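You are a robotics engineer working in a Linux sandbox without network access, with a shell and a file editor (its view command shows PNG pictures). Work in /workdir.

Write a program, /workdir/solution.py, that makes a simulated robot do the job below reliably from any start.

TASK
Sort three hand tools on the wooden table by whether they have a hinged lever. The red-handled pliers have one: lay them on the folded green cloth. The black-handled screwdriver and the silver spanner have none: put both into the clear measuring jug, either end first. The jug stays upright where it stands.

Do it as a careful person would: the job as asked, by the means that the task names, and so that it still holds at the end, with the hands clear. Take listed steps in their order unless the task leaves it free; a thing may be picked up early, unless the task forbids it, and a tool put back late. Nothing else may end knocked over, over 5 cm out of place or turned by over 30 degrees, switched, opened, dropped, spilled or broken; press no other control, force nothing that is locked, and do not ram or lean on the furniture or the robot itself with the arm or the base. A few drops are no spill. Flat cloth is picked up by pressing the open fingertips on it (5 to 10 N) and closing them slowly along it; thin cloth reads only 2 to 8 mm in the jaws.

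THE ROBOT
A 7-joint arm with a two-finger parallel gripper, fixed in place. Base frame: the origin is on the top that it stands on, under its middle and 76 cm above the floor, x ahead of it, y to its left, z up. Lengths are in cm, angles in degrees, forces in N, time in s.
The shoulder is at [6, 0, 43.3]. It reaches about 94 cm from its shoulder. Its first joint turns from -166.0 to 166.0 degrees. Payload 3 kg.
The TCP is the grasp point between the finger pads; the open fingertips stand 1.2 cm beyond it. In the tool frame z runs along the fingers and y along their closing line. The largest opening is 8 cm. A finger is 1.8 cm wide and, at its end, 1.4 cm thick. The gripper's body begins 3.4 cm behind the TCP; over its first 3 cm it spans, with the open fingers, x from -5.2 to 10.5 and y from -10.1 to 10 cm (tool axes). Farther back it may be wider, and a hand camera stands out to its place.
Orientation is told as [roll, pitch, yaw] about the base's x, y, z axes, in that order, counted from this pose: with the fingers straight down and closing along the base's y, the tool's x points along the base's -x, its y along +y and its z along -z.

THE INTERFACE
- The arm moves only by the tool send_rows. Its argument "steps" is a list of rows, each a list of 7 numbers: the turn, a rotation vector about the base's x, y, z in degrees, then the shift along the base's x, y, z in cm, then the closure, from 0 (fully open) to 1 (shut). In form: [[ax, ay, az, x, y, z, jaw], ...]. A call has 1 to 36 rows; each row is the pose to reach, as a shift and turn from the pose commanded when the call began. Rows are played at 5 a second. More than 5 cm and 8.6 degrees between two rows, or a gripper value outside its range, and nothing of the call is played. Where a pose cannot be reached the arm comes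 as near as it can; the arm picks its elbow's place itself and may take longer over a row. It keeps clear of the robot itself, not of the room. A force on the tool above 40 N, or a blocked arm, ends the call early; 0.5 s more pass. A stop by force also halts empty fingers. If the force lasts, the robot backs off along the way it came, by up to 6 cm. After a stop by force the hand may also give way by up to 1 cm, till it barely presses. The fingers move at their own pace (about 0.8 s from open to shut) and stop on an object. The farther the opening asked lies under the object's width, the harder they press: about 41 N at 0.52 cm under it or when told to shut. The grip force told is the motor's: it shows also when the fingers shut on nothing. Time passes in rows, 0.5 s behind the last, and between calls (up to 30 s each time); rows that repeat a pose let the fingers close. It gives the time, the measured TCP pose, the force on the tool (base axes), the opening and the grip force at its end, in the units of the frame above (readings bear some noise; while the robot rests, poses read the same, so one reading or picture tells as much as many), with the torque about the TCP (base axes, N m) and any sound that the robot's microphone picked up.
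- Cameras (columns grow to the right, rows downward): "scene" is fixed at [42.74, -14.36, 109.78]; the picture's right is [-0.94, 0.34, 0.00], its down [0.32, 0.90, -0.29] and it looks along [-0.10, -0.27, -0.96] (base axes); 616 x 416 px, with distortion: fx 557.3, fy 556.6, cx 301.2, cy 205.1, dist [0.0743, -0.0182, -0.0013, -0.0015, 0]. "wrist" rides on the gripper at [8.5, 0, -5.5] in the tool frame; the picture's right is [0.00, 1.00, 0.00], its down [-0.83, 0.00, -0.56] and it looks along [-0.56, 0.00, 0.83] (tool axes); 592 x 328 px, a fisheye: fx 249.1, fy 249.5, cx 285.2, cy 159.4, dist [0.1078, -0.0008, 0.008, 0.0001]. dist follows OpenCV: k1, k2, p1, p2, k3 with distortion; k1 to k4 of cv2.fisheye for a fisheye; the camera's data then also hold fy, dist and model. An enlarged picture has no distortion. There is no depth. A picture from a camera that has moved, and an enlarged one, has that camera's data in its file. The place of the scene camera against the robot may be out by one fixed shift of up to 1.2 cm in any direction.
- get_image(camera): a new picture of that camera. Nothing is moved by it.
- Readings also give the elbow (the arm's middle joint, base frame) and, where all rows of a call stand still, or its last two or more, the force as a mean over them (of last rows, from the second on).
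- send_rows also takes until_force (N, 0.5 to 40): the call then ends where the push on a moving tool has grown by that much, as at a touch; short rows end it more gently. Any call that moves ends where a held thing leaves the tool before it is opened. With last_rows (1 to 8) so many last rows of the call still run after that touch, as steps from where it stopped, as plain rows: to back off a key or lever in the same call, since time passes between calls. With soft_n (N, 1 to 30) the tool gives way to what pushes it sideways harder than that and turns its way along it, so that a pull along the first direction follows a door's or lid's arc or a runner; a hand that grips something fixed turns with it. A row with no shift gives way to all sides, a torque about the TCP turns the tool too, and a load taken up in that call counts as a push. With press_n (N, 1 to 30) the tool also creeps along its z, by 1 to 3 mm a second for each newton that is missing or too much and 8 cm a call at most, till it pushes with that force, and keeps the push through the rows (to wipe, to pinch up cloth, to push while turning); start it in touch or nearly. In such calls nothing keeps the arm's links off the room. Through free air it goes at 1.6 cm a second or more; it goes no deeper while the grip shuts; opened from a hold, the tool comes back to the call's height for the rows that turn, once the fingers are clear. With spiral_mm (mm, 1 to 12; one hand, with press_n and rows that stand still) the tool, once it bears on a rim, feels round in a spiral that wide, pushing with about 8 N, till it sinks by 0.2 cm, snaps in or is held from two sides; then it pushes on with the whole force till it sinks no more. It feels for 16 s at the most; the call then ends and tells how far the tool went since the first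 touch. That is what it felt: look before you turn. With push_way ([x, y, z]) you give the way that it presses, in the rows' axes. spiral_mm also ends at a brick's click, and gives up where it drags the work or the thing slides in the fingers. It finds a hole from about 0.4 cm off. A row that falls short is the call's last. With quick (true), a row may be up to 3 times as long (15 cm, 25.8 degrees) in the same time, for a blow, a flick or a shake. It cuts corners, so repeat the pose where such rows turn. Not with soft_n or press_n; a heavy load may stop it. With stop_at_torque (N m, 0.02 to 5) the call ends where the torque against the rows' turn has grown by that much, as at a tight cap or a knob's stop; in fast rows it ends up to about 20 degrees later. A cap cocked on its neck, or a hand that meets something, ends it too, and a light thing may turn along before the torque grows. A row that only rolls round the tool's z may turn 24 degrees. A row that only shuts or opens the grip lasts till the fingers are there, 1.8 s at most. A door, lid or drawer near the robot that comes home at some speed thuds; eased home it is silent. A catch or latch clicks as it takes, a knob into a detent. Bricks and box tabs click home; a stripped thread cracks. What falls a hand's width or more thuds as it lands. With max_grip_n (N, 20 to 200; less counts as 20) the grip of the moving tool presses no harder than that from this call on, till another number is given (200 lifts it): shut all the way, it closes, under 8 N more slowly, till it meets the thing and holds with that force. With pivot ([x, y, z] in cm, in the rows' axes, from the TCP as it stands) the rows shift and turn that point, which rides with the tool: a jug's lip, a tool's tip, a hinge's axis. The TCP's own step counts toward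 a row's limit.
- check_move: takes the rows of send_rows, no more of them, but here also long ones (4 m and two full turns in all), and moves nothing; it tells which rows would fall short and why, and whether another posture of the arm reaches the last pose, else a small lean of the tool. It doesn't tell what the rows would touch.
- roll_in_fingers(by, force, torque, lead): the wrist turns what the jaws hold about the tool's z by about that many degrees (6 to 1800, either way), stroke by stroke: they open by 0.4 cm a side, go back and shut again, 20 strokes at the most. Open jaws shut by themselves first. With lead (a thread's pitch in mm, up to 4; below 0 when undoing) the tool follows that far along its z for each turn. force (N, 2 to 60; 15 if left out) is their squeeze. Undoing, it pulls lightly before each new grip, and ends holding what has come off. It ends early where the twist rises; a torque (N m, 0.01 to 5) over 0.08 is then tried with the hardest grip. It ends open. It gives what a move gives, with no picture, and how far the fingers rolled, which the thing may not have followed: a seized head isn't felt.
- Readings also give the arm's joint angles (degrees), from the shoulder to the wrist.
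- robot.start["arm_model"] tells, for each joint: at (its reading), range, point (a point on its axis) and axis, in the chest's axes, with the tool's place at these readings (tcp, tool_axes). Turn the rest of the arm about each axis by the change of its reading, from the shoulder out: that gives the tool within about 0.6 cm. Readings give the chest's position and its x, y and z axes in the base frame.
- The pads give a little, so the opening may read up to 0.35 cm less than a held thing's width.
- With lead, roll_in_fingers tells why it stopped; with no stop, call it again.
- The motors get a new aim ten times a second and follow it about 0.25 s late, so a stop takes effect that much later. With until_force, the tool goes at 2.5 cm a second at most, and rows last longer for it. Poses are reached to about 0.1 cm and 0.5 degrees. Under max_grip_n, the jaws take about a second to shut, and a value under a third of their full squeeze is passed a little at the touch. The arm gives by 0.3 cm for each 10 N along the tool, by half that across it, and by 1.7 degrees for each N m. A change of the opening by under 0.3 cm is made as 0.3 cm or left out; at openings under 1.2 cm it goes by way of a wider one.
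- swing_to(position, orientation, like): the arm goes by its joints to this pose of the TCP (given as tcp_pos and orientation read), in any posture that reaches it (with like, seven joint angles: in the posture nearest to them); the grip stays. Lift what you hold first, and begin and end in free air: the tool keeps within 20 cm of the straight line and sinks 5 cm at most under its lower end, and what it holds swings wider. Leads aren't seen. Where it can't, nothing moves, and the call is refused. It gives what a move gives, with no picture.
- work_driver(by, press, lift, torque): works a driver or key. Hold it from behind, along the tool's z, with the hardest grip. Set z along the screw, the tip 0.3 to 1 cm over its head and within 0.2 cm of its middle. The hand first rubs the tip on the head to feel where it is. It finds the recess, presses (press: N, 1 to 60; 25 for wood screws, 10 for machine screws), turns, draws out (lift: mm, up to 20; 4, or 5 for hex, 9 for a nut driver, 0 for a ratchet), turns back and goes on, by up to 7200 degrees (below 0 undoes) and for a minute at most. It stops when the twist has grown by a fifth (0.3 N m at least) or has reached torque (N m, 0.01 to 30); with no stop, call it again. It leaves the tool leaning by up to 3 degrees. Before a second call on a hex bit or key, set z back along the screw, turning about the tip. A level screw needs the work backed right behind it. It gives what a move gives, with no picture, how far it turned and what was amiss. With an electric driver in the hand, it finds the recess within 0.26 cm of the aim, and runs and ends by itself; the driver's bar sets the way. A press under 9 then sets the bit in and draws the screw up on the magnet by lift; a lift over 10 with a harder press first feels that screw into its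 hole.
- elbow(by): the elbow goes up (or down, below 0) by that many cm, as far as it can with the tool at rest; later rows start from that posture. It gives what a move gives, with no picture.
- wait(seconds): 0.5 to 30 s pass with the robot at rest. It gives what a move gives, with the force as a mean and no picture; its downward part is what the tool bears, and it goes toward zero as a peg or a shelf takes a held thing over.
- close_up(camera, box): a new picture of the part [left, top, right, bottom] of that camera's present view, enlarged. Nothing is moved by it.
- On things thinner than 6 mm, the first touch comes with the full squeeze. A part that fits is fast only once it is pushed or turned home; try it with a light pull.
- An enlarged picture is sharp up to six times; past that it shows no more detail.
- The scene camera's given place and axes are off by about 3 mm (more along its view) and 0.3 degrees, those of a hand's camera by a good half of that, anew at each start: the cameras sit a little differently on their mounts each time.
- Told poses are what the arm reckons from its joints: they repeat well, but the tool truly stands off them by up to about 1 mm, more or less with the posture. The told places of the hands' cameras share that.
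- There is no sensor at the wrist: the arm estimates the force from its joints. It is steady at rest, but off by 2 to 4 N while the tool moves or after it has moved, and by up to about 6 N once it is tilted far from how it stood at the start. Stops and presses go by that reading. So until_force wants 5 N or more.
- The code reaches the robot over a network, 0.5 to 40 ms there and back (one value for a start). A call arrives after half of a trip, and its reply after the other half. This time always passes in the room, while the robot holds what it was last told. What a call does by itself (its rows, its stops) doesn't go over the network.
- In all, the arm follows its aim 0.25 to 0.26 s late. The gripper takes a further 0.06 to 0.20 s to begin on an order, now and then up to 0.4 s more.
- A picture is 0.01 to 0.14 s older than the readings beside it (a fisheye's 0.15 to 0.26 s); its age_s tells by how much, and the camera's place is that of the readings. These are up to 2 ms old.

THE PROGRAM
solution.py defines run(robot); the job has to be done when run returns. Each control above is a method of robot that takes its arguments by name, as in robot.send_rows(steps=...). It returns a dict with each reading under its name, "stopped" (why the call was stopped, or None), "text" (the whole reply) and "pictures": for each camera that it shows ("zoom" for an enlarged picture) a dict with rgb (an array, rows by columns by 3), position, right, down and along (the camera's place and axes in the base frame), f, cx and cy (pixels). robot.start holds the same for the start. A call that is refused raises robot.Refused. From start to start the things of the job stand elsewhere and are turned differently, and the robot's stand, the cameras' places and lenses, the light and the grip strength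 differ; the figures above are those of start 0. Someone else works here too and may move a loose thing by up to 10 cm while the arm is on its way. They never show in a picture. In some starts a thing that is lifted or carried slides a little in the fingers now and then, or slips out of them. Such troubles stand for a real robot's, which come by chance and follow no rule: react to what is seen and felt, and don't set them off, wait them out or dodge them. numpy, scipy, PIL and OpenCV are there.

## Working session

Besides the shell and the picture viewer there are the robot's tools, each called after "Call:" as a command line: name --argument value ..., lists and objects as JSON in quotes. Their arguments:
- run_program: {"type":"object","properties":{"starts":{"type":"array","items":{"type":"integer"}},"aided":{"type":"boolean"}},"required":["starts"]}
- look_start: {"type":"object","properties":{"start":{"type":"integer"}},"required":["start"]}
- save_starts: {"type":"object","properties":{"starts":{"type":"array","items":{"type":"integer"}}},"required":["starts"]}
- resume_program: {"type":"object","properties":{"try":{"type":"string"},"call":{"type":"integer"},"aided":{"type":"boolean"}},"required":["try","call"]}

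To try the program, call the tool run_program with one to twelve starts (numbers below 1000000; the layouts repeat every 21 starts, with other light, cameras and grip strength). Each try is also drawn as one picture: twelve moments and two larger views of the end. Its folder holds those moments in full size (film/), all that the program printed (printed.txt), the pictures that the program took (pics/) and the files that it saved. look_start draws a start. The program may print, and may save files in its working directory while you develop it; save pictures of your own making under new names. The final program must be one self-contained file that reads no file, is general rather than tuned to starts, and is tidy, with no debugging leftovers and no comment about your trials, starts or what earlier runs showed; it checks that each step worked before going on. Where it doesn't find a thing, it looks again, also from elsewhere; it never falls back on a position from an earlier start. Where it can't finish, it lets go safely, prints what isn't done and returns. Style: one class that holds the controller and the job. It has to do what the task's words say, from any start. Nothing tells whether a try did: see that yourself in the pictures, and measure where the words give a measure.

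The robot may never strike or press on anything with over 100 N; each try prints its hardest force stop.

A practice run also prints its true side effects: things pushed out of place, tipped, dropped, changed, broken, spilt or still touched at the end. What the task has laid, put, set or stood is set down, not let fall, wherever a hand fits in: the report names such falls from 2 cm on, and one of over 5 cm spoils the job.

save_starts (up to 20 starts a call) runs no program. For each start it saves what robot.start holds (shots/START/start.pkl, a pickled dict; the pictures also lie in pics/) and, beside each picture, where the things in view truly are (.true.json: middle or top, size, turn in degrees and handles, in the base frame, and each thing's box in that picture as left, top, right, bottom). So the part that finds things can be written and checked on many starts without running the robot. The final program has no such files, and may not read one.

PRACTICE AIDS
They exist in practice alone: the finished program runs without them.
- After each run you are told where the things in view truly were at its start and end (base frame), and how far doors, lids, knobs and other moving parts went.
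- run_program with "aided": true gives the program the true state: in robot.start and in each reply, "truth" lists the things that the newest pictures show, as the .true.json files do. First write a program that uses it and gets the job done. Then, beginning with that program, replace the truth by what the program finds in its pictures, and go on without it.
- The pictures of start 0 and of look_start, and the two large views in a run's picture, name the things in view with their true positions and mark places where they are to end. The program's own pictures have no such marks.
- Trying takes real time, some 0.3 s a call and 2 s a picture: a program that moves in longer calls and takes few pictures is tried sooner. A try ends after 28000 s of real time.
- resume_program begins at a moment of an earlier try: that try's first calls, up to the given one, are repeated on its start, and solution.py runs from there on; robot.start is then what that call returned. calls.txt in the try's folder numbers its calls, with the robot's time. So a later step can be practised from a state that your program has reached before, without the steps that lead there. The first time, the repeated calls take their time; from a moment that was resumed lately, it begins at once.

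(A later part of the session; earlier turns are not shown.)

View /workdir/dev/m0.png

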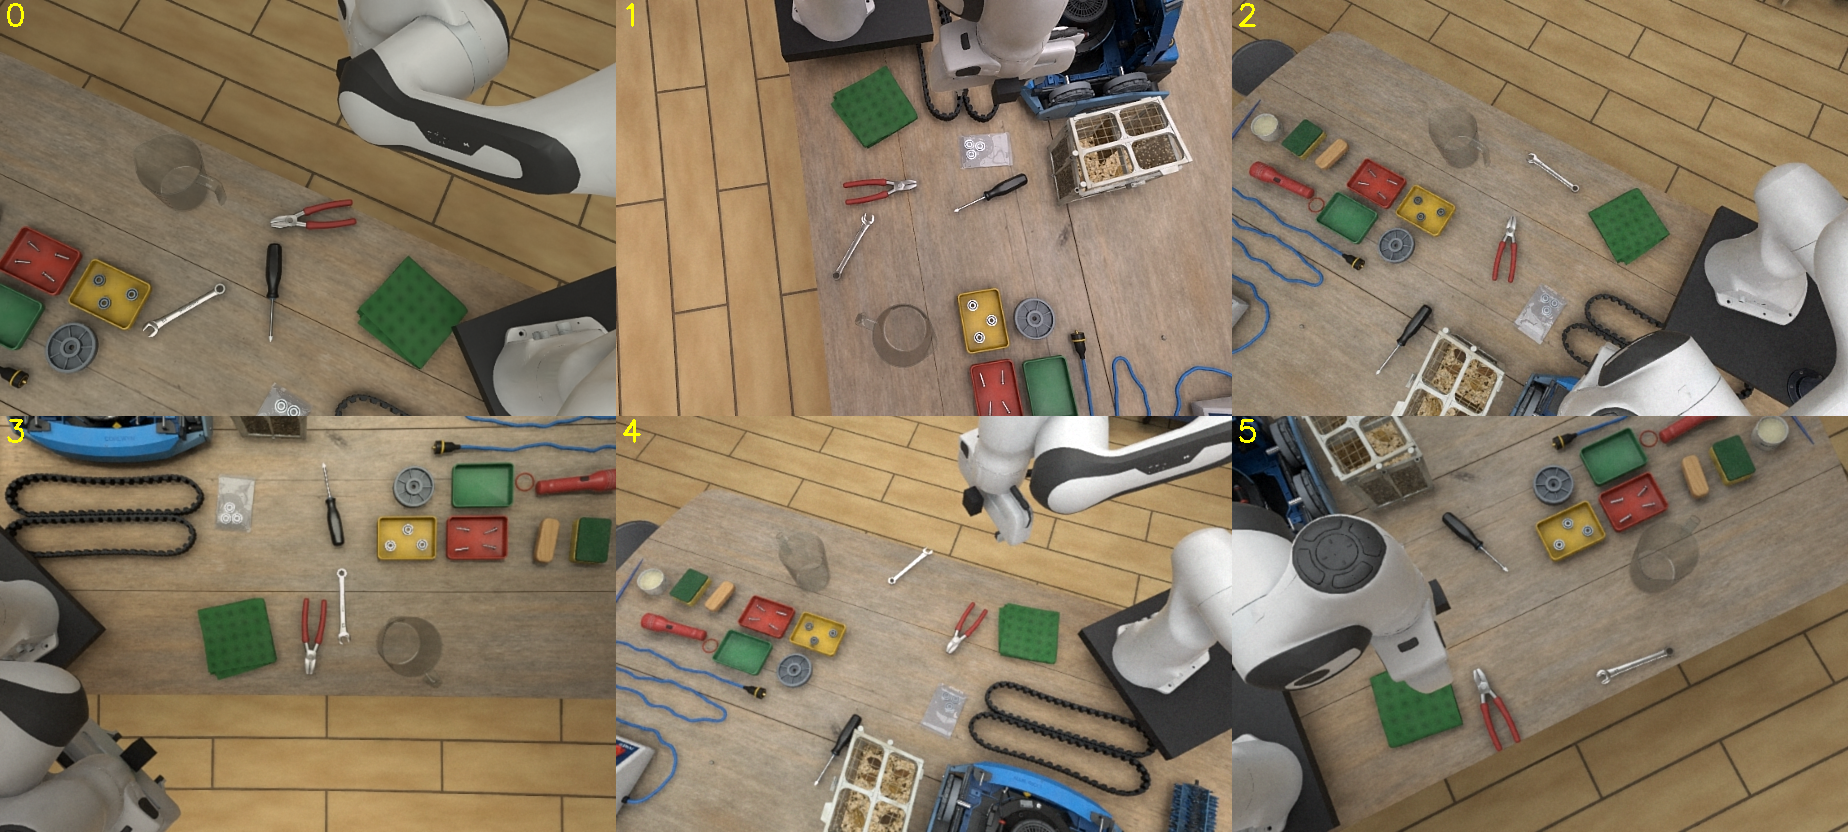

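View /workdir/dev/m6.png

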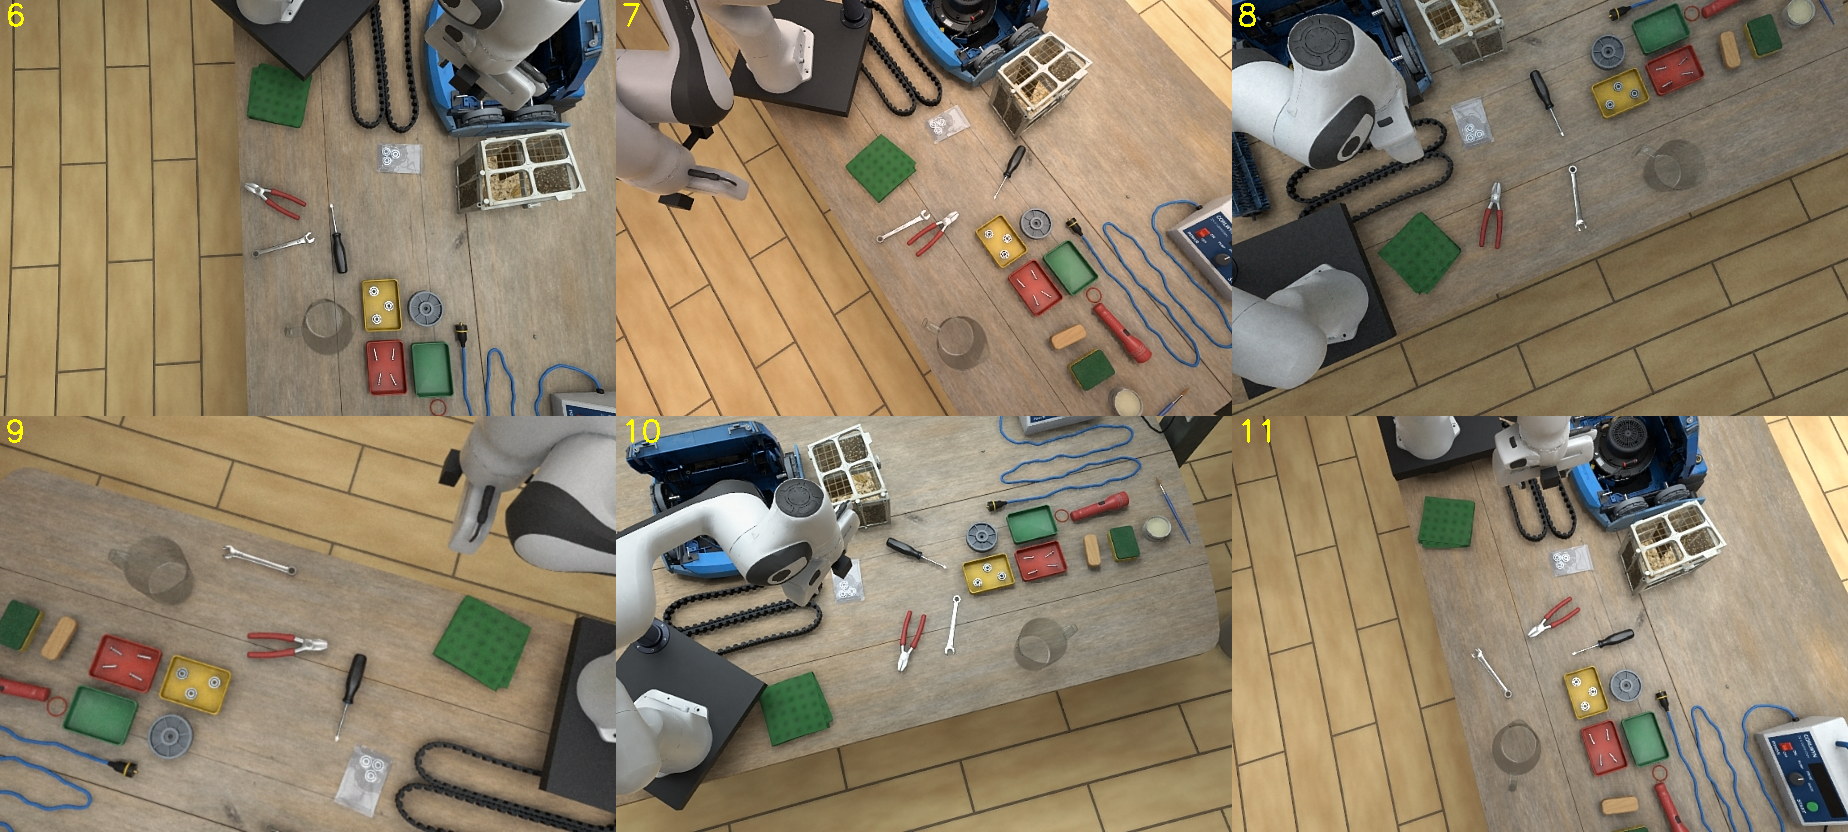

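View /workdir/dev/m12.png

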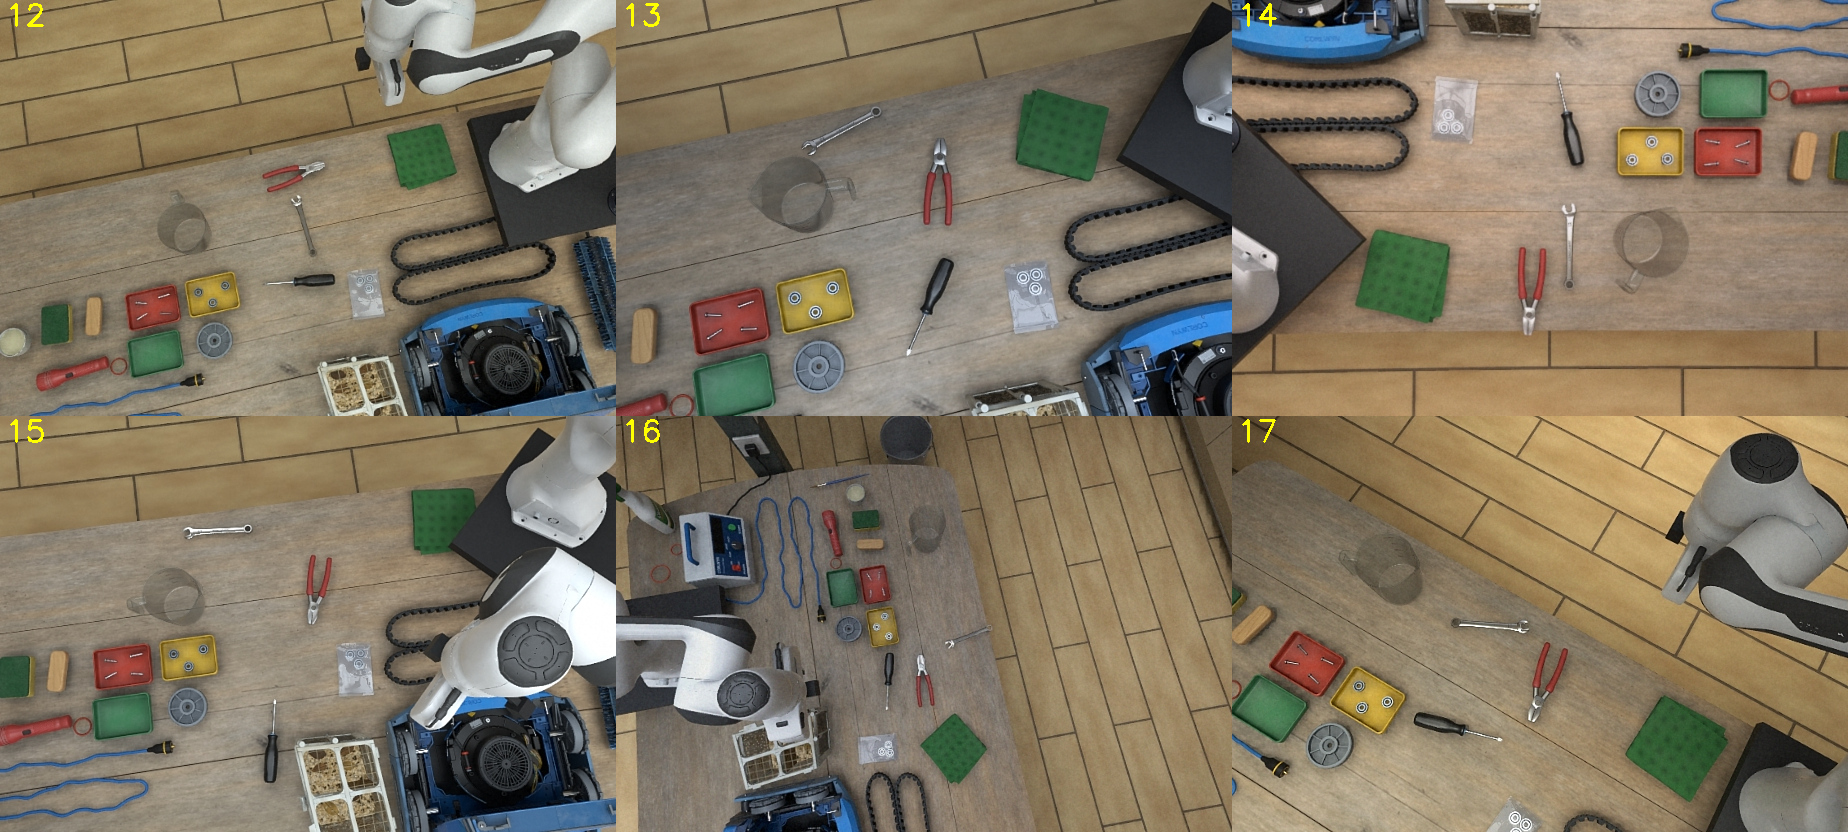

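View /workdir/dev/m18.png

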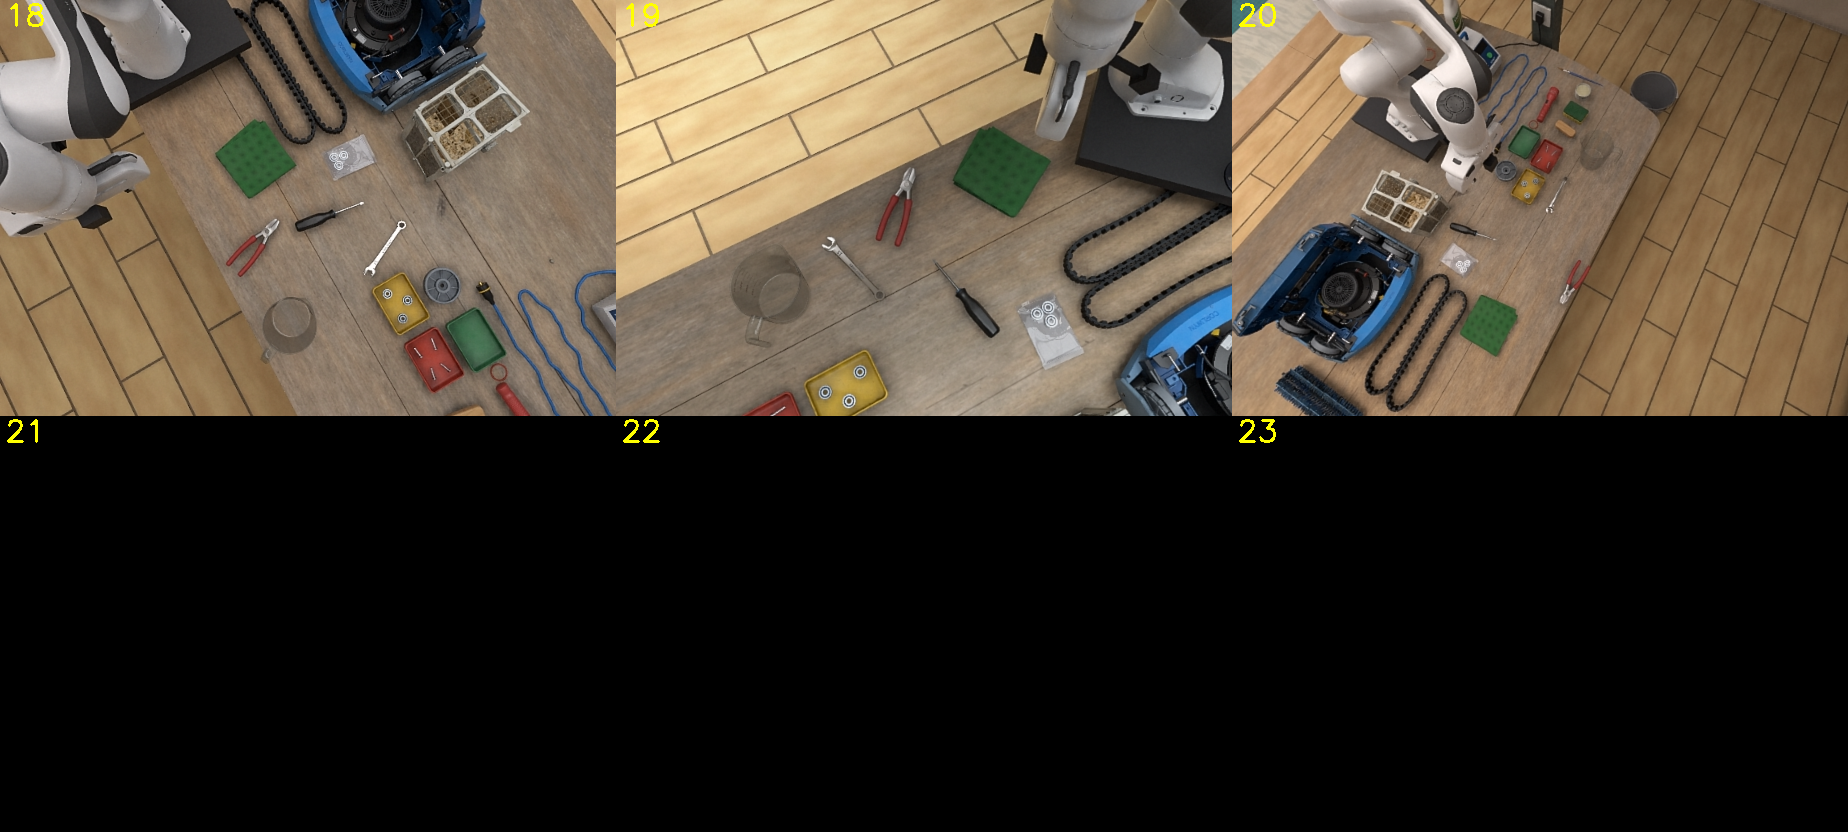

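```bash
cd /workdir; cat > dev/common.py <<'E'
import pickle, json, numpy as np, cv2
NAMES={'pliers':'pliers','folded cleaning cloth':'cloth','cross-head screwdriver':'screwdriver','measuring jug':'jug','spanner':'spanner'}
def start(i): return pickle.load(open(f'/workdir/shots/{i}/start.pkl','rb'))
def truth(i):
    T={}
    for c in('scene','wrist'):
        for t in json.load(open(f'/workdir/shots/{i}/pics/000_{c}.true.json'))['things']:
            if t['name'] in NAMES: T.setdefault(NAMES[t['name']],t)
    return T
E
cd dev; python3 -c "
from common import *
for i in (0,1,9,16):
  for j in (i,i+21):
    s=start(j);T=truth(j)
    print(j,s['tcp_pos'],s['pictures']['scene']['position'],s['pictures']['scene']['f'],s['pictures']['wrist']['f'],T['jug']['centre'],T['pliers']['centre'],T['pliers']['yaw'])
print([ (round(start(j)['pictures']['scene']['f']),round(start(j)['pictures']['wrist']['f'])) for j in range(40)])
print(set(start(j)['pictures']['wrist']['model'] for j in range(40)),set(start(j)['pictures']['wrist']['rgb'].shape for j in range(40)))
from scipy.spatial.transform import Rotation as Ro
for j in range(0,40,5):
    s=start(j);p=s['pictures']['wrist'];R=Ro.from_euler('xyz',s['orientation'],degrees=True).as_matrix()@np.diag([-1,1,-1.])
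    print(j,(R.T@(p['position']-s['tcp_pos'])).round(2),(R.T@p['along']).round(3))
"
cat > /workdir/solution.py <<'E'
import pickle, time, numpy as np
from scipy.spatial.transform import Rotation as Ro
def run(robot):
    log={}
    print([a for a in dir(robot) if not a.startswith('_')])
    def keep(n,r):
        log[n]={k:v for k,v in r.items()}
        if 'pictures' in r: log[n]['pictures']={c:dict(p) for c,p in r['pictures'].items()}
        print(n,list(r.get('pictures',{})),r.get('time_s'),r.get('tcp_pos'),r.get('orientation'))
    keep('jug',robot.close_up(camera='scene',box=[125,120,245,220]))
    print(log['jug']['text'], {k:(v if k!='rgb' else v.shape) for k,v in log['jug']['pictures']['zoom'].items()})
    keep('pliers',robot.close_up(camera='scene',box=[260,180,363,250]))
    keep('screw',robot.close_up(camera='scene',box=[200,238,350,348]))
    keep('spanner',robot.close_up(camera='scene',box=[132,275,236,345]))
    r=robot.check_move(steps=[[0,0,0,20,20,0,0],[0,0,0,80,20,0,0]]); print(r)
    r=robot.send_rows(steps=[[0,0,0,2*k,2*k,-k,0] for k in range(1,9)]); keep('m1',r); print(r['text'])
    keep('wz',robot.close_up(camera='wrist',box=[150,60,450,260]))
    print({k:(v if k!='rgb' else v.shape) for k,v in log['wz']['pictures']['zoom'].items()})
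    for n,(p,o) in {'a':([50,-30,40],[0,0,0]),'b':([52,-30,45],[80,0,0]),'c':([55,-30,45],[0,-90,0])}.items():
        try:
            r=robot.swing_to(position=p,orientation=o); keep('s'+n,r)
            keep(n,robot.get_image(camera='scene'))
        except robot.Refused as e: print('refused',e)
    pickle.dump(log,open('log.pkl','wb'))
E
```

```text
0 [20.27, -47.75, 38.61] [ 42.74 -14.36 109.78] 557.3 249.1 [51.9, -56.3, 7.3] [30.2, -43.0, 0.8] -11.0
21 [1.96, -46.3, 44.59] [ 52.34 -19.44 110.8 ] 467.4 249.1 [51.9, -56.3, 7.3] [30.2, -43.0, 0.8] -11.0
1 [41.52, 25.08, 40.71] [ 70.98   8.68 108.56] 462.4 249.1 [78.4, 3.1, 7.3] [47.2, 3.8, 0.8] 89.0
22 [39.48, -28.2, 44.05] [ 63.62 -19.85 106.97] 557.3 249.1 [78.4, 3.1, 7.3] [47.2, 3.8, 0.8] 89.0
9 [47.76, -13.37, 44.41] [ 59.9   24.82 118.51] 555.5 249.1 [99.1, 2.6, 7.3] [69.0, 9.0, 0.8] -163.0
30 [43.57, -21.38, 35.69] [ 67.12   6.63 120.14] 557.3 249.1 [99.1, 2.6, 7.3] [69.0, 9.0, 0.8] -163.0
16 [44.81, -18.68, 38.16] [ 70.23 -23.32 122.57] 355.6 249.1 [82.9, 27.9, 7.3] [74.2, -20.4, 0.8] 87.0
37 [41.76, -24.7, 42.12] [ 80.4    2.83 122.29] 415.0 249.1 [82.9, 27.9, 7.3] [74.2, -20.5, 0.8] 86.0
[(557, 249), (462, 249), (459, 249), (458, 249), (445, 249), (532, 249), (414, 249), (373, 249), (446, 249), (556, 249), (557, 249), (406, 249), (557, 249), (557, 249), (557, 249), (508, 249), (356, 249), (557, 249), (428, 249), (538, 249), (309, 249), (467, 249), (557, 249), (499, 249), (482, 249), (523, 249), (557, 249), (557, 249), (379, 249), (360, 249), (557, 249), (557, 249), (464, 249), (404, 249), (410, 249), (449, 249), (334, 249), (415, 249), (384, 249), (360, 249)]
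{'fisheye'} {(328, 592, 3)}
0 [ 8.57 -0.02 -5.44] [-0.562 -0.     0.827]
5 [ 8.49  0.06 -5.48] [-0.562  0.     0.827]
10 [ 8.43  0.06 -5.47] [-0.562  0.001  0.827]
15 [ 8.5   0.04 -5.49] [-0.564  0.001  0.826]
20 [ 8.46  0.   -5.48] [-0.563  0.     0.827]
25 [ 8.48  0.07 -5.48] [-0.563  0.     0.827]
30 [ 8.47  0.05 -5.48] [-0.564  0.002  0.826]
35 [ 8.54 -0.05 -5.47] [-0.564  0.     0.826]
```

Call:
run_program --starts '[0]'

```text
start 0: the program ran to its end; ended at 9 s after 13 calls; force stops 0; side effects: none; picture: runs/003_start0/film.png
truly, at the start (base frame, cm): pliers middle [30.2, -43.0, 0.8], turned -11.0 degrees; folded cleaning cloth middle [19.1, -17.8, 1.0], turned 118.0 degrees; cross-head screwdriver middle [42.9, -30.7, 1.4], turned 68.0 degrees; measuring jug middle [51.9, -56.3, 7.3], turned 136.0 degrees; spanner middle [59.8, -33.5, 0.4], turned 10.0 degrees
truly, at the end (base frame, cm): pliers middle [30.2, -43.0, 0.8], turned -11.0 degrees; folded cleaning cloth middle [19.1, -17.8, 1.0], turned 118.0 degrees; cross-head screwdriver middle [42.9, -30.7, 1.4], turned 68.0 degrees; measuring jug middle [51.9, -56.3, 7.3], turned 136.0 degrees; spanner middle [59.8, -33.5, 0.4], turned 10.0 degrees
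truly, parts that move: track link turns from 0 (shut) to 50 (open) degrees: -0 at the start, -0 to -0 on the way, -0 at the end; track link turns from 0 (shut) to 50 (open) degrees: -0 at the start, -0 to -0 on the way, -0 at the end; track link turns from 0 (shut) to 50 (open) degrees: 0 at the start, 0 to 0 on the way, 0 at the end; track link turns from 0 (shut) to 50 (open) degrees: -0 at the start, -0 to -0 on the way, -0 at the end; track link turns from 0 (shut) to 50 (open) degrees: 0 at the start, 0 to 0 on the way, 0 at the end; track link turns from 0 (shut) to 50 (open) degrees: 0 at the start, 0 to 0 on the way, 0 at the end; track link turns from 0 (shut) to 50 (open) degrees: 0 at the start, 0 to 0 on the way, 0 at the end
['Refused', 'start']
jug ['zoom'] None None None
4.18 times; it has an f, cx and cy of its own {'position': array([ 42.74, -14.36, 109.78]), 'right': array([-0.941 ,  0.3384,  0.    ]), 'down': array([ 0.3243,  0.9017, -0.2859]), 'along': array([-0.0967, -0.269 , -0.9583]), 'f': 2327.2, 'cx': 789.6, 'cy': 354.7, 'age_s': 0.055, 'rgb': (417, 616, 3)}
pliers ['zoom'] None None None
screw ['zoom'] None None None
spanner ['zoom'] None None None
{'stopped': None, 'text': 'would fall short: row 2 (row 2: the arm is stretched; short by 20.2 cm and 0.0 degrees; no clear posture reaches the last pose from here)', 'would fall short': 'row 2 (row 2: the arm is stretched; short by 20.2 cm and 0.0 degrees; no clear posture reaches the last pose from here)', 'pictures': {}}
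m1 [] 2.2 [36.26, -31.7, 30.58] [-0.1, 0.1, 0.0]
time_s: 2.2
tcp_pos: [36.26, -31.7, 30.58]
orientation: [-0.1, 0.1, 0.0]
ft_force: [-0.6, 0.4, 0.2]
moment: [-0.16, -0.24, 0.02]
finger_gap: 8.0
finger_force: 0.1
joint angles: [-57.0, -7.3, 10.9, 147.7, 2.0, 39.5, -47.8]
elbow: [9.5, -2.49, 75.7]
joints allow a turn about the tool's z of: [170.0, -160.0]
chest position: [0.0, -0.0, 43.29]
chest axes: [[1.0, 0.0, 0.0], [0.0, 1.0, 0.0], [0.0, 0.0, 1.0]]
wz ['zoom'] None None None
{'position': array([ 27.7 , -31.76,  36.1 ]), 'right': array([-0.0016,  1.    , -0.0026]), 'down': array([0.8279, 0.0028, 0.5609]), 'along': array([ 0.5609, -0.0012, -0.8279]), 'f': 431.0, 'cx': 261.2, 'cy': 294.5, 'age_s': 0.183, 'rgb': (592, 592, 3)}
sa [] 3.6 [50.02, -29.92, 39.99] [0.0, 0.2, -0.2]
a ['scene'] None None None
sb [] 5.7 [52.03, -30.0, 44.97] [79.9, -0.1, 0.1]
b ['scene'] None None None
sc [] 9.3 [55.02, -30.01, 45.03] [-125.7, -90.0, 125.7]
c ['scene'] None None None
```

```bash
cd /workdir; ls -R runs/003_start0 | head -50; cat runs/003_start0/calls.txt; python3 -c "
import pickle,cv2,numpy as np
L=pickle.load(open('runs/003_start0/log.pkl','rb'))
def g(n):
    im=list(L[n]['pictures'].values())[0]['rgb']; print(im.shape); return cv2.resize(im,(616,416))
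m=np.vstack([np.hstack([g('jug'),g('pliers'),g('screw')]),np.hstack([g('spanner'),g('wz'),g('a')]),np.hstack([g('b'),g('c'),g('c')*0])])
cv2.imwrite('dev/v.png',m[...,::-1])
"
```

```text
runs/003_start0:
calls.txt
film
film.png
log.pkl
pics
printed.txt
solution.py

runs/003_start0/film:
00_0s.png
01_0s.png
02_4s.png
03_4s.png
04_4s.png
05_6s.png
06_6s.png
07_9s.png
08_9s.png
09_9s.png
10_9s.png
11_9s.png

runs/003_start0/pics:
000_scene.json
000_scene.png
000_wrist.json
000_wrist.png
001_zoom.json
001_zoom.png
002_zoom.json
002_zoom.png
003_zoom.json
003_zoom.png
004_zoom.json
004_zoom.png
007_zoom.json
007_zoom.png
009_scene.json
009_scene.png
011_scene.json
011_scene.png
013_scene.json
013_scene.png
1 0.0 s close_up
2 0.0 s close_up
3 0.0 s close_up
4 0.1 s close_up
5 0.1 s check_move
6 2.2 s send_rows
7 2.2 s close_up
8 3.6 s swing_to
9 3.6 s get_image
10 5.7 s swing_to
11 5.7 s get_image
12 9.3 s swing_to
13 9.3 s get_image
(417, 616, 3)
(417, 616, 3)
(417, 616, 3)
(417, 616, 3)
(592, 592, 3)
(416, 616, 3)
(416, 616, 3)
(416, 616, 3)
(416, 616, 3)
```

View /workdir/dev/v.png

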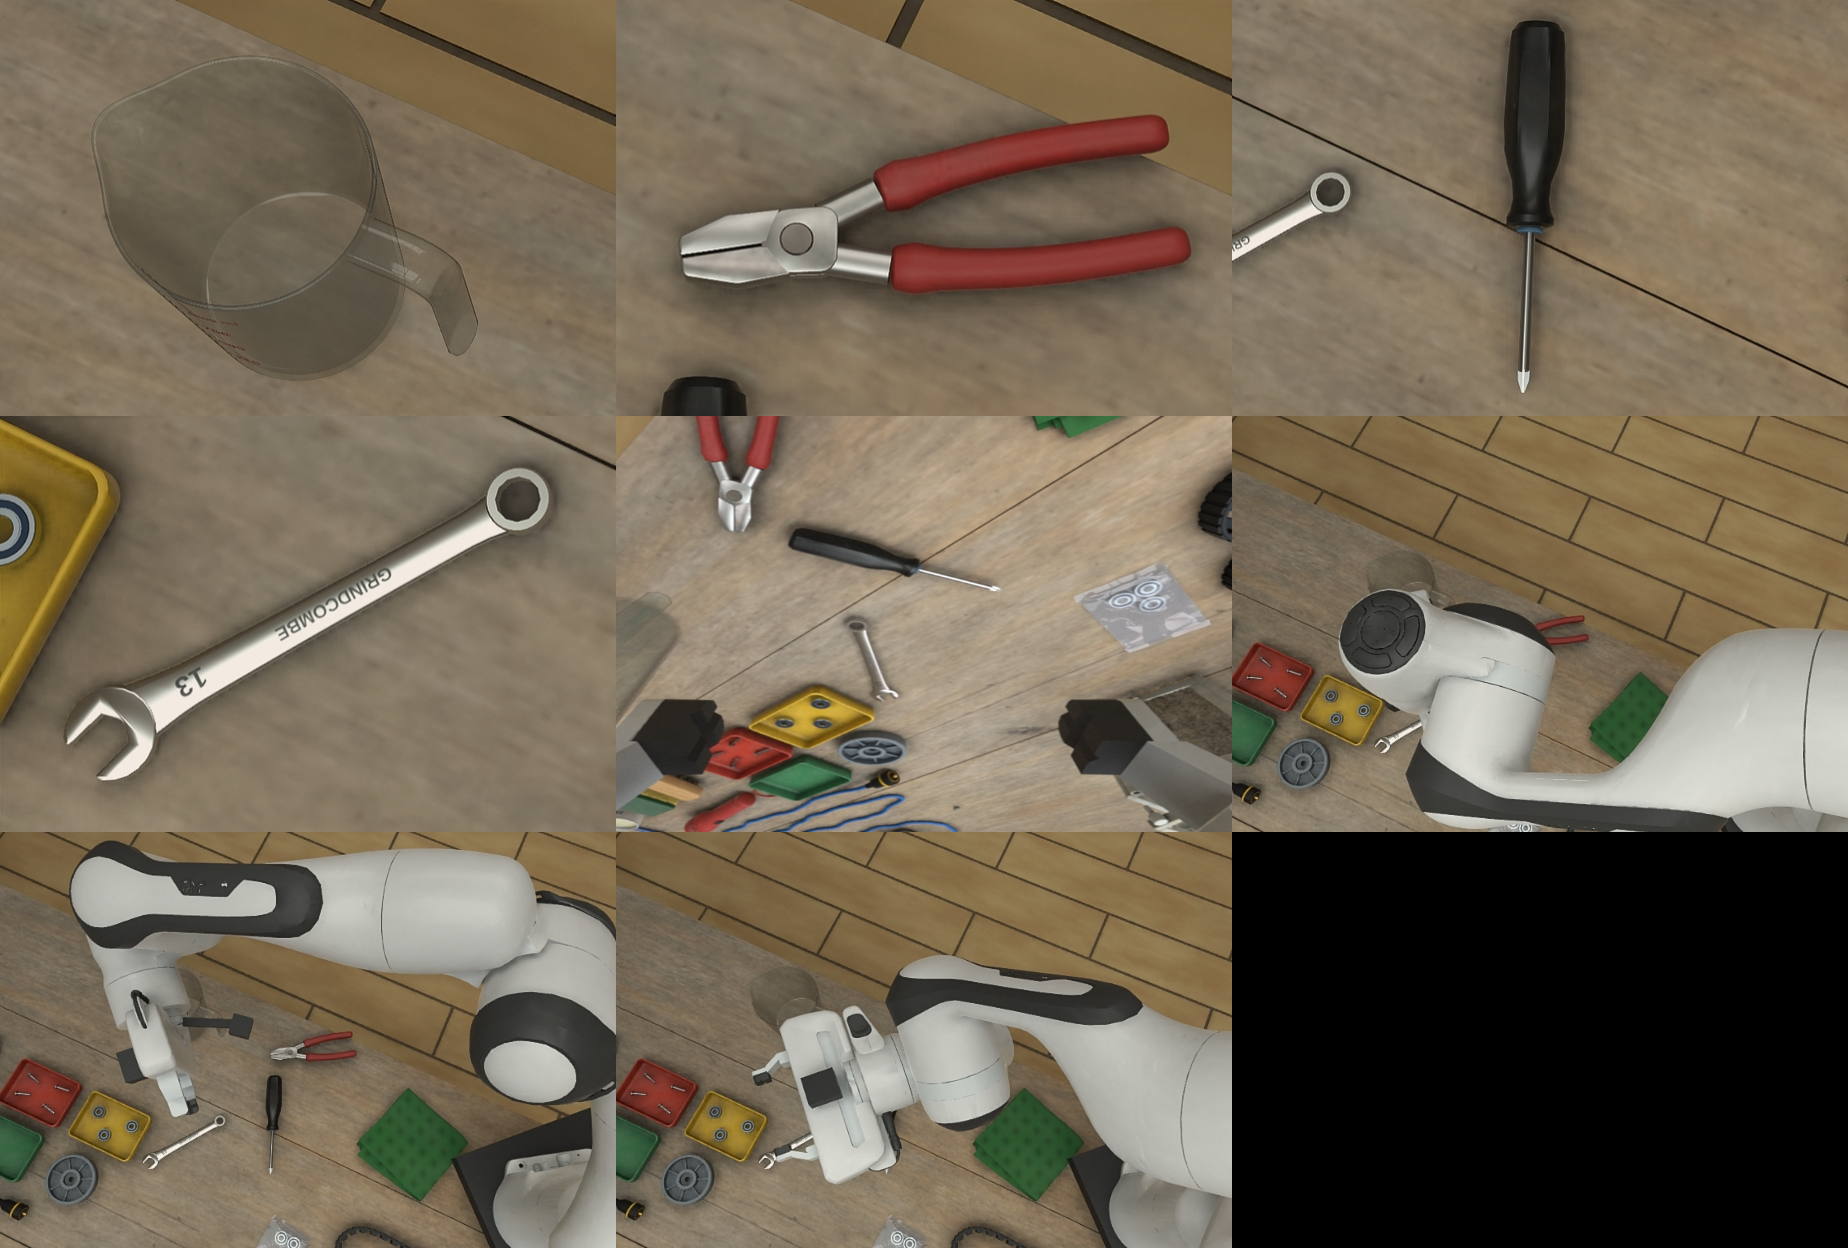

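```bash
cd /workdir; cat > dev/probe_lib.py <<'E'
import pickle, time, numpy as np
from scipy.spatial.transform import Rotation as Ro
DOWN=np.diag([-1.,1,-1])
def rot(o): return Ro.from_euler('xyz',o,degrees=True).as_matrix()@DOWN
def eul(R): return Ro.from_matrix(R@DOWN).as_euler('xyz',degrees=True).tolist()
def unit(v): v=np.asarray(v,float); return v/np.linalg.norm(v)
def frame(z,x):
    z=unit(z);x=np.asarray(x,float);x=unit(x-z*(x@z));return np.c_[x,np.cross(z,x),z]
class P:
    def __init__(s,robot):
        s.r=robot;s.log={};s.last=robot.start;s.p=np.array(s.last['tcp_pos']);s.R=rot(s.last['orientation']);s.jaw=0
    def keep(s,n,r):
        d={k:v for k,v in s.last.items() if k!='pictures'};d.update({k:v for k,v in r.items() if v is not None})
        d['pictures']={c:dict(p) for c,p in r['pictures'].items()};s.log[n]=d
    def swing(s,p,R,like=None):
        try:
            kw={} if like is None else {'like':like}
            s.last=s.r.swing_to(position=list(map(float,p)),orientation=eul(R),**kw);s.p=np.array(p,float);s.R=R;s.last=s.r.wait(seconds=0.5);return True
        except s.r.Refused as e: print('refused',e);return False
    def go(s,p,R=None,jaw=None,step=3,ang=6,hold=2,**kw):
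        R=s.R if R is None else R; jaw=s.jaw if jaw is None else jaw
        d=np.array(p,float)-s.p;w=Ro.from_matrix(R@s.R.T).as_rotvec(degrees=True)
        n=int(max(1,np.ceil(np.linalg.norm(d)/step),np.ceil(np.linalg.norm(w)/ang)))
        fr=[k/n for k in range(1,n+1)]+[1]*hold;f0=0
        while fr:
            c,fr=fr[:36],fr[36:]
            s.last=s.r.send_rows(steps=[[*(w*(f-f0)).tolist(),*(d*(f-f0)).tolist(),jaw] for f in c],**kw);f0=c[-1]
            if s.last['stopped']:break
        s.jaw=jaw
        if s.last['stopped']: print('STOP',s.last['stopped']);s.p=np.array(s.last['tcp_pos']);s.R=rot(s.last['orientation'])
        else: s.p=np.array(p,float);s.R=R
        L=s.last;print('go',L['time_s'],L['tcp_pos'],L['orientation'],'F',L['ft_force'],'M',L['moment'],'gap',L['finger_gap'],L['finger_force'],'q',L['joint angles'])
    def pic(s,n,cam): s.keep(n,s.r.get_image(camera=cam))
    def zoom(s,n,cam,box): s.keep(n,s.r.close_up(camera=cam,box=[int(b) for b in box]))
    def zoomat(s,n,X,half):
        c=s.r.start['pictures']['scene'];d=np.asarray(X)-c['position'];z=d@c['along']
        u=c['cx']+c['f']*(d@c['right'])/z;v=c['cy']+c['f']*(d@c['down'])/z;h=c['f']*half/z
        s.zoom(n,'scene',[max(0,u-h),max(0,v-h),min(616,u+h),min(416,v+h)])
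    def save(s): pickle.dump(s.log,open('log.pkl','wb'))
E
cat dev/probe_lib.py > solution.py; cat >> solution.py <<'E'
def run(robot):
    s=P(robot);C=robot.start['pictures']['scene']['position']
    T=np.array([48,-28,45.])
    y=unit(C-(T+np.array([-6,0,0])))
    z=unit(np.array([1,0,0])-y*y[0])
    for n,R in (('side',np.c_[np.cross(y,z),y,z]),('top',np.c_[y,np.cross(z,y),z]),('bot',np.c_[-y,np.cross(z,-y),z])):
        if s.swing(T,R):
            s.zoomat(n,T-R[:,2]*8,16)
            if n!='side':
                s.go(T,jaw=0.8,hold=5); s.zoomat(n+'2',T-R[:,2]*2,7); s.go(T,jaw=0,hold=5)
    J=np.array([53,-57.3,7])
    for k,(az,el,d) in enumerate([(-50,85,35),(-50,45,35),(-50,15,30),(-100,35,35),(0,35,35)]):
        a=np.array([np.cos(np.radians(az))*np.cos(np.radians(el)),np.sin(np.radians(az))*np.cos(np.radians(el)),-np.sin(np.radians(el))])
        cam=J-a*d; h=np.array([np.cos(np.radians(az)),np.sin(np.radians(az)),0]); up=np.array([0,0,1.])
        right=np.cross(h,up); dn=np.cross(a,right)
        A=np.c_[right,dn,a]; B=np.c_[[0,1,0],[-.827,0,-.562],[-.562,0,.827]]
        R=Ro.from_matrix(A@B.T).as_matrix()
        p=cam-R@np.array([8.5,0,-5.5]); print(k,p)
        if p[2]<20: p[2]=20
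        if s.swing(p+[0,0,10],R):
            s.go(p); s.pic(f'j{k}','wrist'); s.zoom(f'jz{k}','wrist',[185,59,385,259]); s.go(p+[0,0,12])
    s.save()
E
```

```text
(no output)
```

Call:
run_program --starts '[0]'

```text
start 0: the program ran to its end; ended at 58 s after 40 calls; force stops 0; side effects: none; picture: runs/004_start0/film.png
truly, at the start (base frame, cm): pliers middle [30.2, -43.0, 0.8], turned -11.0 degrees; folded cleaning cloth middle [19.1, -17.8, 1.0], turned 118.0 degrees; cross-head screwdriver middle [42.9, -30.7, 1.4], turned 68.0 degrees; measuring jug middle [51.9, -56.3, 7.3], turned 136.0 degrees; spanner middle [59.8, -33.5, 0.4], turned 10.0 degrees
truly, at the end (base frame, cm): pliers middle [30.2, -43.0, 0.8], turned -11.0 degrees; folded cleaning cloth middle [19.1, -17.8, 1.0], turned 118.0 degrees; cross-head screwdriver middle [42.9, -30.7, 1.4], turned 68.0 degrees; measuring jug middle [51.9, -56.3, 7.3], turned 136.0 degrees; spanner middle [59.8, -33.5, 0.4], turned 10.0 degrees
truly, parts that move: track link turns from 0 (shut) to 50 (open) degrees: -0 at the start, -0 to -0 on the way, -0 at the end; track link turns from 0 (shut) to 50 (open) degrees: -0 at the start, -0 to -0 on the way, -0 at the end; track link turns from 0 (shut) to 50 (open) degrees: -0 at the start, -0 to -0 on the way, -0 at the end; track link turns from 0 (shut) to 50 (open) degrees: 0 at the start, 0 to 0 on the way, 0 at the end; track link turns from 0 (shut) to 50 (open) degrees: -0 at the start, -0 to -0 on the way, -0 at the end
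go 10.8 [48.0, -27.98, 44.98] [87.4, 78.1, -92.6] F [0.2, 5.1, 1.1] M [0.15, -0.01, -0.33] gap 1.57 0.1 q [-25.2, -15.6, -21.6, 152.8, 122.9, 58.5, 18.3]
go 13.1 [48.01, -27.97, 44.98] [87.4, 78.1, -92.6] F [0.3, 5.1, 1.2] M [0.16, 0.0, -0.33] gap 7.97 0.0 q [-25.2, -15.6, -21.6, 152.8, 122.9, 58.5, 18.3]
go 21.3 [47.98, -28.02, 45.0] [-87.0, -78.0, 86.8] F [1.2, 4.6, 1.8] M [0.08, -0.05, -0.38] gap 1.65 0.1 q [-47.8, -14.8, 0.5, 153.4, 124.6, 62.7, -158.9]
go 23.4 [47.98, -28.02, 44.99] [-87.0, -78.0, 86.8] F [1.1, 4.5, 1.9] M [0.09, -0.04, -0.38] gap 8.0 0.1 q [-47.8, -14.8, 0.5, 153.4, 124.6, 62.8, -158.9]
0 [ 49.03943453 -52.57998188  32.23244432]
go 31.1 [49.04, -52.61, 32.24] [-0.1, 39.3, 129.7] F [0.7, 0.2, 1.8] M [0.1, -0.03, 0.04] gap 8.0 0.1 q [80.9, -32.5, -134.3, 114.2, -81.4, 12.5, -119.4]
go 32.9 [49.04, -52.52, 44.26] [-0.1, 39.3, 129.7] F [0.8, -0.4, 0.8] M [-0.1, -0.03, -0.31] gap 8.0 0.0 q [64.3, -24.0, -113.5, 116.4, -53.6, 20.3, -143.0]
1 [ 39.54059266 -41.25970295  22.36860829]
refused it found no way there; nothing moved
2 [ 39.50886159 -41.22188734   8.54594963]
go 40.4 [39.5, -41.19, 19.96] [179.7, 70.7, -50.3] F [2.1, 4.5, 3.8] M [0.17, 0.1, -0.27] gap 8.0 0.0 q [6.2, 60.6, -37.4, 141.3, -139.1, 101.6, 35.8]
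go 42.1 [39.48, -41.17, 32.0] [179.7, 70.8, -50.3] F [2.3, 3.8, 2.4] M [0.3, 0.0, -0.44] gap 8.0 0.1 q [20.7, 42.6, -57.7, 152.7, -151.9, 93.2, 31.7]
3 [ 57.04422077 -34.36408425  18.49908445]
go 47.1 [57.01, -34.42, 19.99] [1.7, 89.1, 81.6] F [0.2, 0.0, 4.1] M [0.13, -0.18, 0.16] gap 8.0 0.1 q [-2.4, 47.2, -13.8, 108.1, -86.9, 79.2, -25.7]
go 48.8 [57.06, -34.37, 31.95] [1.5, 89.1, 81.4] F [0.5, 1.3, 2.8] M [0.0, -0.14, -0.04] gap 8.0 0.1 q [-0.2, 31.1, -16.3, 115.5, -88.3, 79.9, -34.4]
4 [ 29.71026078 -57.3         18.49908445]
go 56.6 [29.67, -57.26, 20.01] [4.8, 89.0, -175.2] F [1.7, 4.3, 2.2] M [0.12, 0.17, -0.28] gap 8.0 0.1 q [-108.3, 50.5, 24.5, 106.5, 79.2, 73.3, 27.5]
go 58.3 [29.74, -57.29, 32.02] [5.2, 88.9, -174.9] F [1.4, 4.3, 0.6] M [0.14, -0.1, -0.48] gap 8.0 0.0 q [-110.4, 34.1, 26.9, 113.7, 82.8, 75.7, 35.6]
```

```bash
cd /workdir; cat >> dev/common.py <<'E'
from scipy.spatial.transform import Rotation as Ro
DOWN=np.diag([-1.,1,-1])
def rot(o): return Ro.from_euler('xyz',o,degrees=True).as_matrix()@DOWN
def project(c,X):
    d=np.asarray(X,float)-c['position'];x=d@c['right'];y=d@c['down'];z=d@c['along']
    m=c.get('model');k=c.get('dist')
    if m=='fisheye':
        r=np.hypot(x,y)+1e-9;t=np.arctan2(r,z);t2=t*t;s=t*(1+t2*(k[0]+t2*(k[1]+t2*(k[2]+t2*k[3]))))/r;a,b=x*s,y*s
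    else:
        a,b=x/z,y/z
        if k is not None:
            r2=a*a+b*b;g=1+r2*(k[0]+r2*(k[1]+r2*k[4]));a,b=a*g+2*k[2]*a*b+k[3]*(r2+2*a*a),b*g+k[2]*(r2+2*b*b)+2*k[3]*a*b
    return np.stack([c['cx']+c['f']*a,c['cy']+c.get('fy',c['f'])*b],-1)
def rect(c,o,eu,ev,ur,vr,ppc,grid=True):
    u=np.arange(ur[0],ur[1],1/ppc);v=np.arange(vr[0],vr[1],1/ppc)
    X=np.asarray(o)+u[None,:,None]*np.asarray(eu)+v[:,None,None]*np.asarray(ev)
    m=project(c,X).astype(np.float32);im=cv2.remap(c['rgb'],m[...,0],m[...,1],cv2.INTER_CUBIC)
    if grid:
        g=im.copy()
        for a in range(int(np.ceil(ur[0])),int(ur[1])+1):
            x=int((a-ur[0])*ppc);cv2.line(g,(x,0),(x,9999),(0,255,255) if a%5==0 else (0,120,255),1)
            if a%2==0:cv2.putText(im,str(a),(x+1,10),0,.35,(255,255,0))
        for a in range(int(np.ceil(vr[0])),int(vr[1])+1):
            x=int((a-vr[0])*ppc);cv2.line(g,(0,x),(9999,x),(0,255,255) if a%5==0 else (0,120,255),1)
            if a%2==0:cv2.putText(im,str(a),(0,x-1),0,.35,(255,255,0))
        im=cv2.addWeighted(im,.72,g,.28,0)
    return im
def tile(ims,cols,path='/workdir/dev/v.png'):
    h=max(i.shape[0] for i in ims);w=max(i.shape[1] for i in ims);rows=-(-len(ims)//cols)
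    m=np.zeros((h*rows,w*cols,3),np.uint8)
    for k,i in enumerate(ims):
        if i.ndim==2:i=np.dstack([i]*3)
        m[k//cols*h:k//cols*h+i.shape[0],k%cols*w:k%cols*w+i.shape[1]]=i
    cv2.imwrite(path,m[...,::-1])
def pic(e): return list(e['pictures'].values())[0]
E
cd dev; python3 -c "
from common import *
L=pickle.load(open('../runs/004_start0/log.pkl','rb'));print(list(L))
ims=[]
for n,ax,rg,pp in (('side',0,((-14,14),(-22,4)),22),('top',1,((-14,14),(-22,4)),22),('bot2',1,((-7,7),(-9,4)),44)):
    e=L[n];R=rot(e['orientation']);ims.append(rect(pic(e),e['tcp_pos'],R[:,ax],R[:,2],*rg,pp))
for k in (0,2,3): ims.append(pic(L[f'jz{k}'])['rgb'])
tile(ims,3)
"
```

```text
['side', 'top', 'top2', 'bot', 'bot2', 'j0', 'jz0', 'j2', 'jz2', 'j3', 'jz3', 'j4', 'jz4']
```

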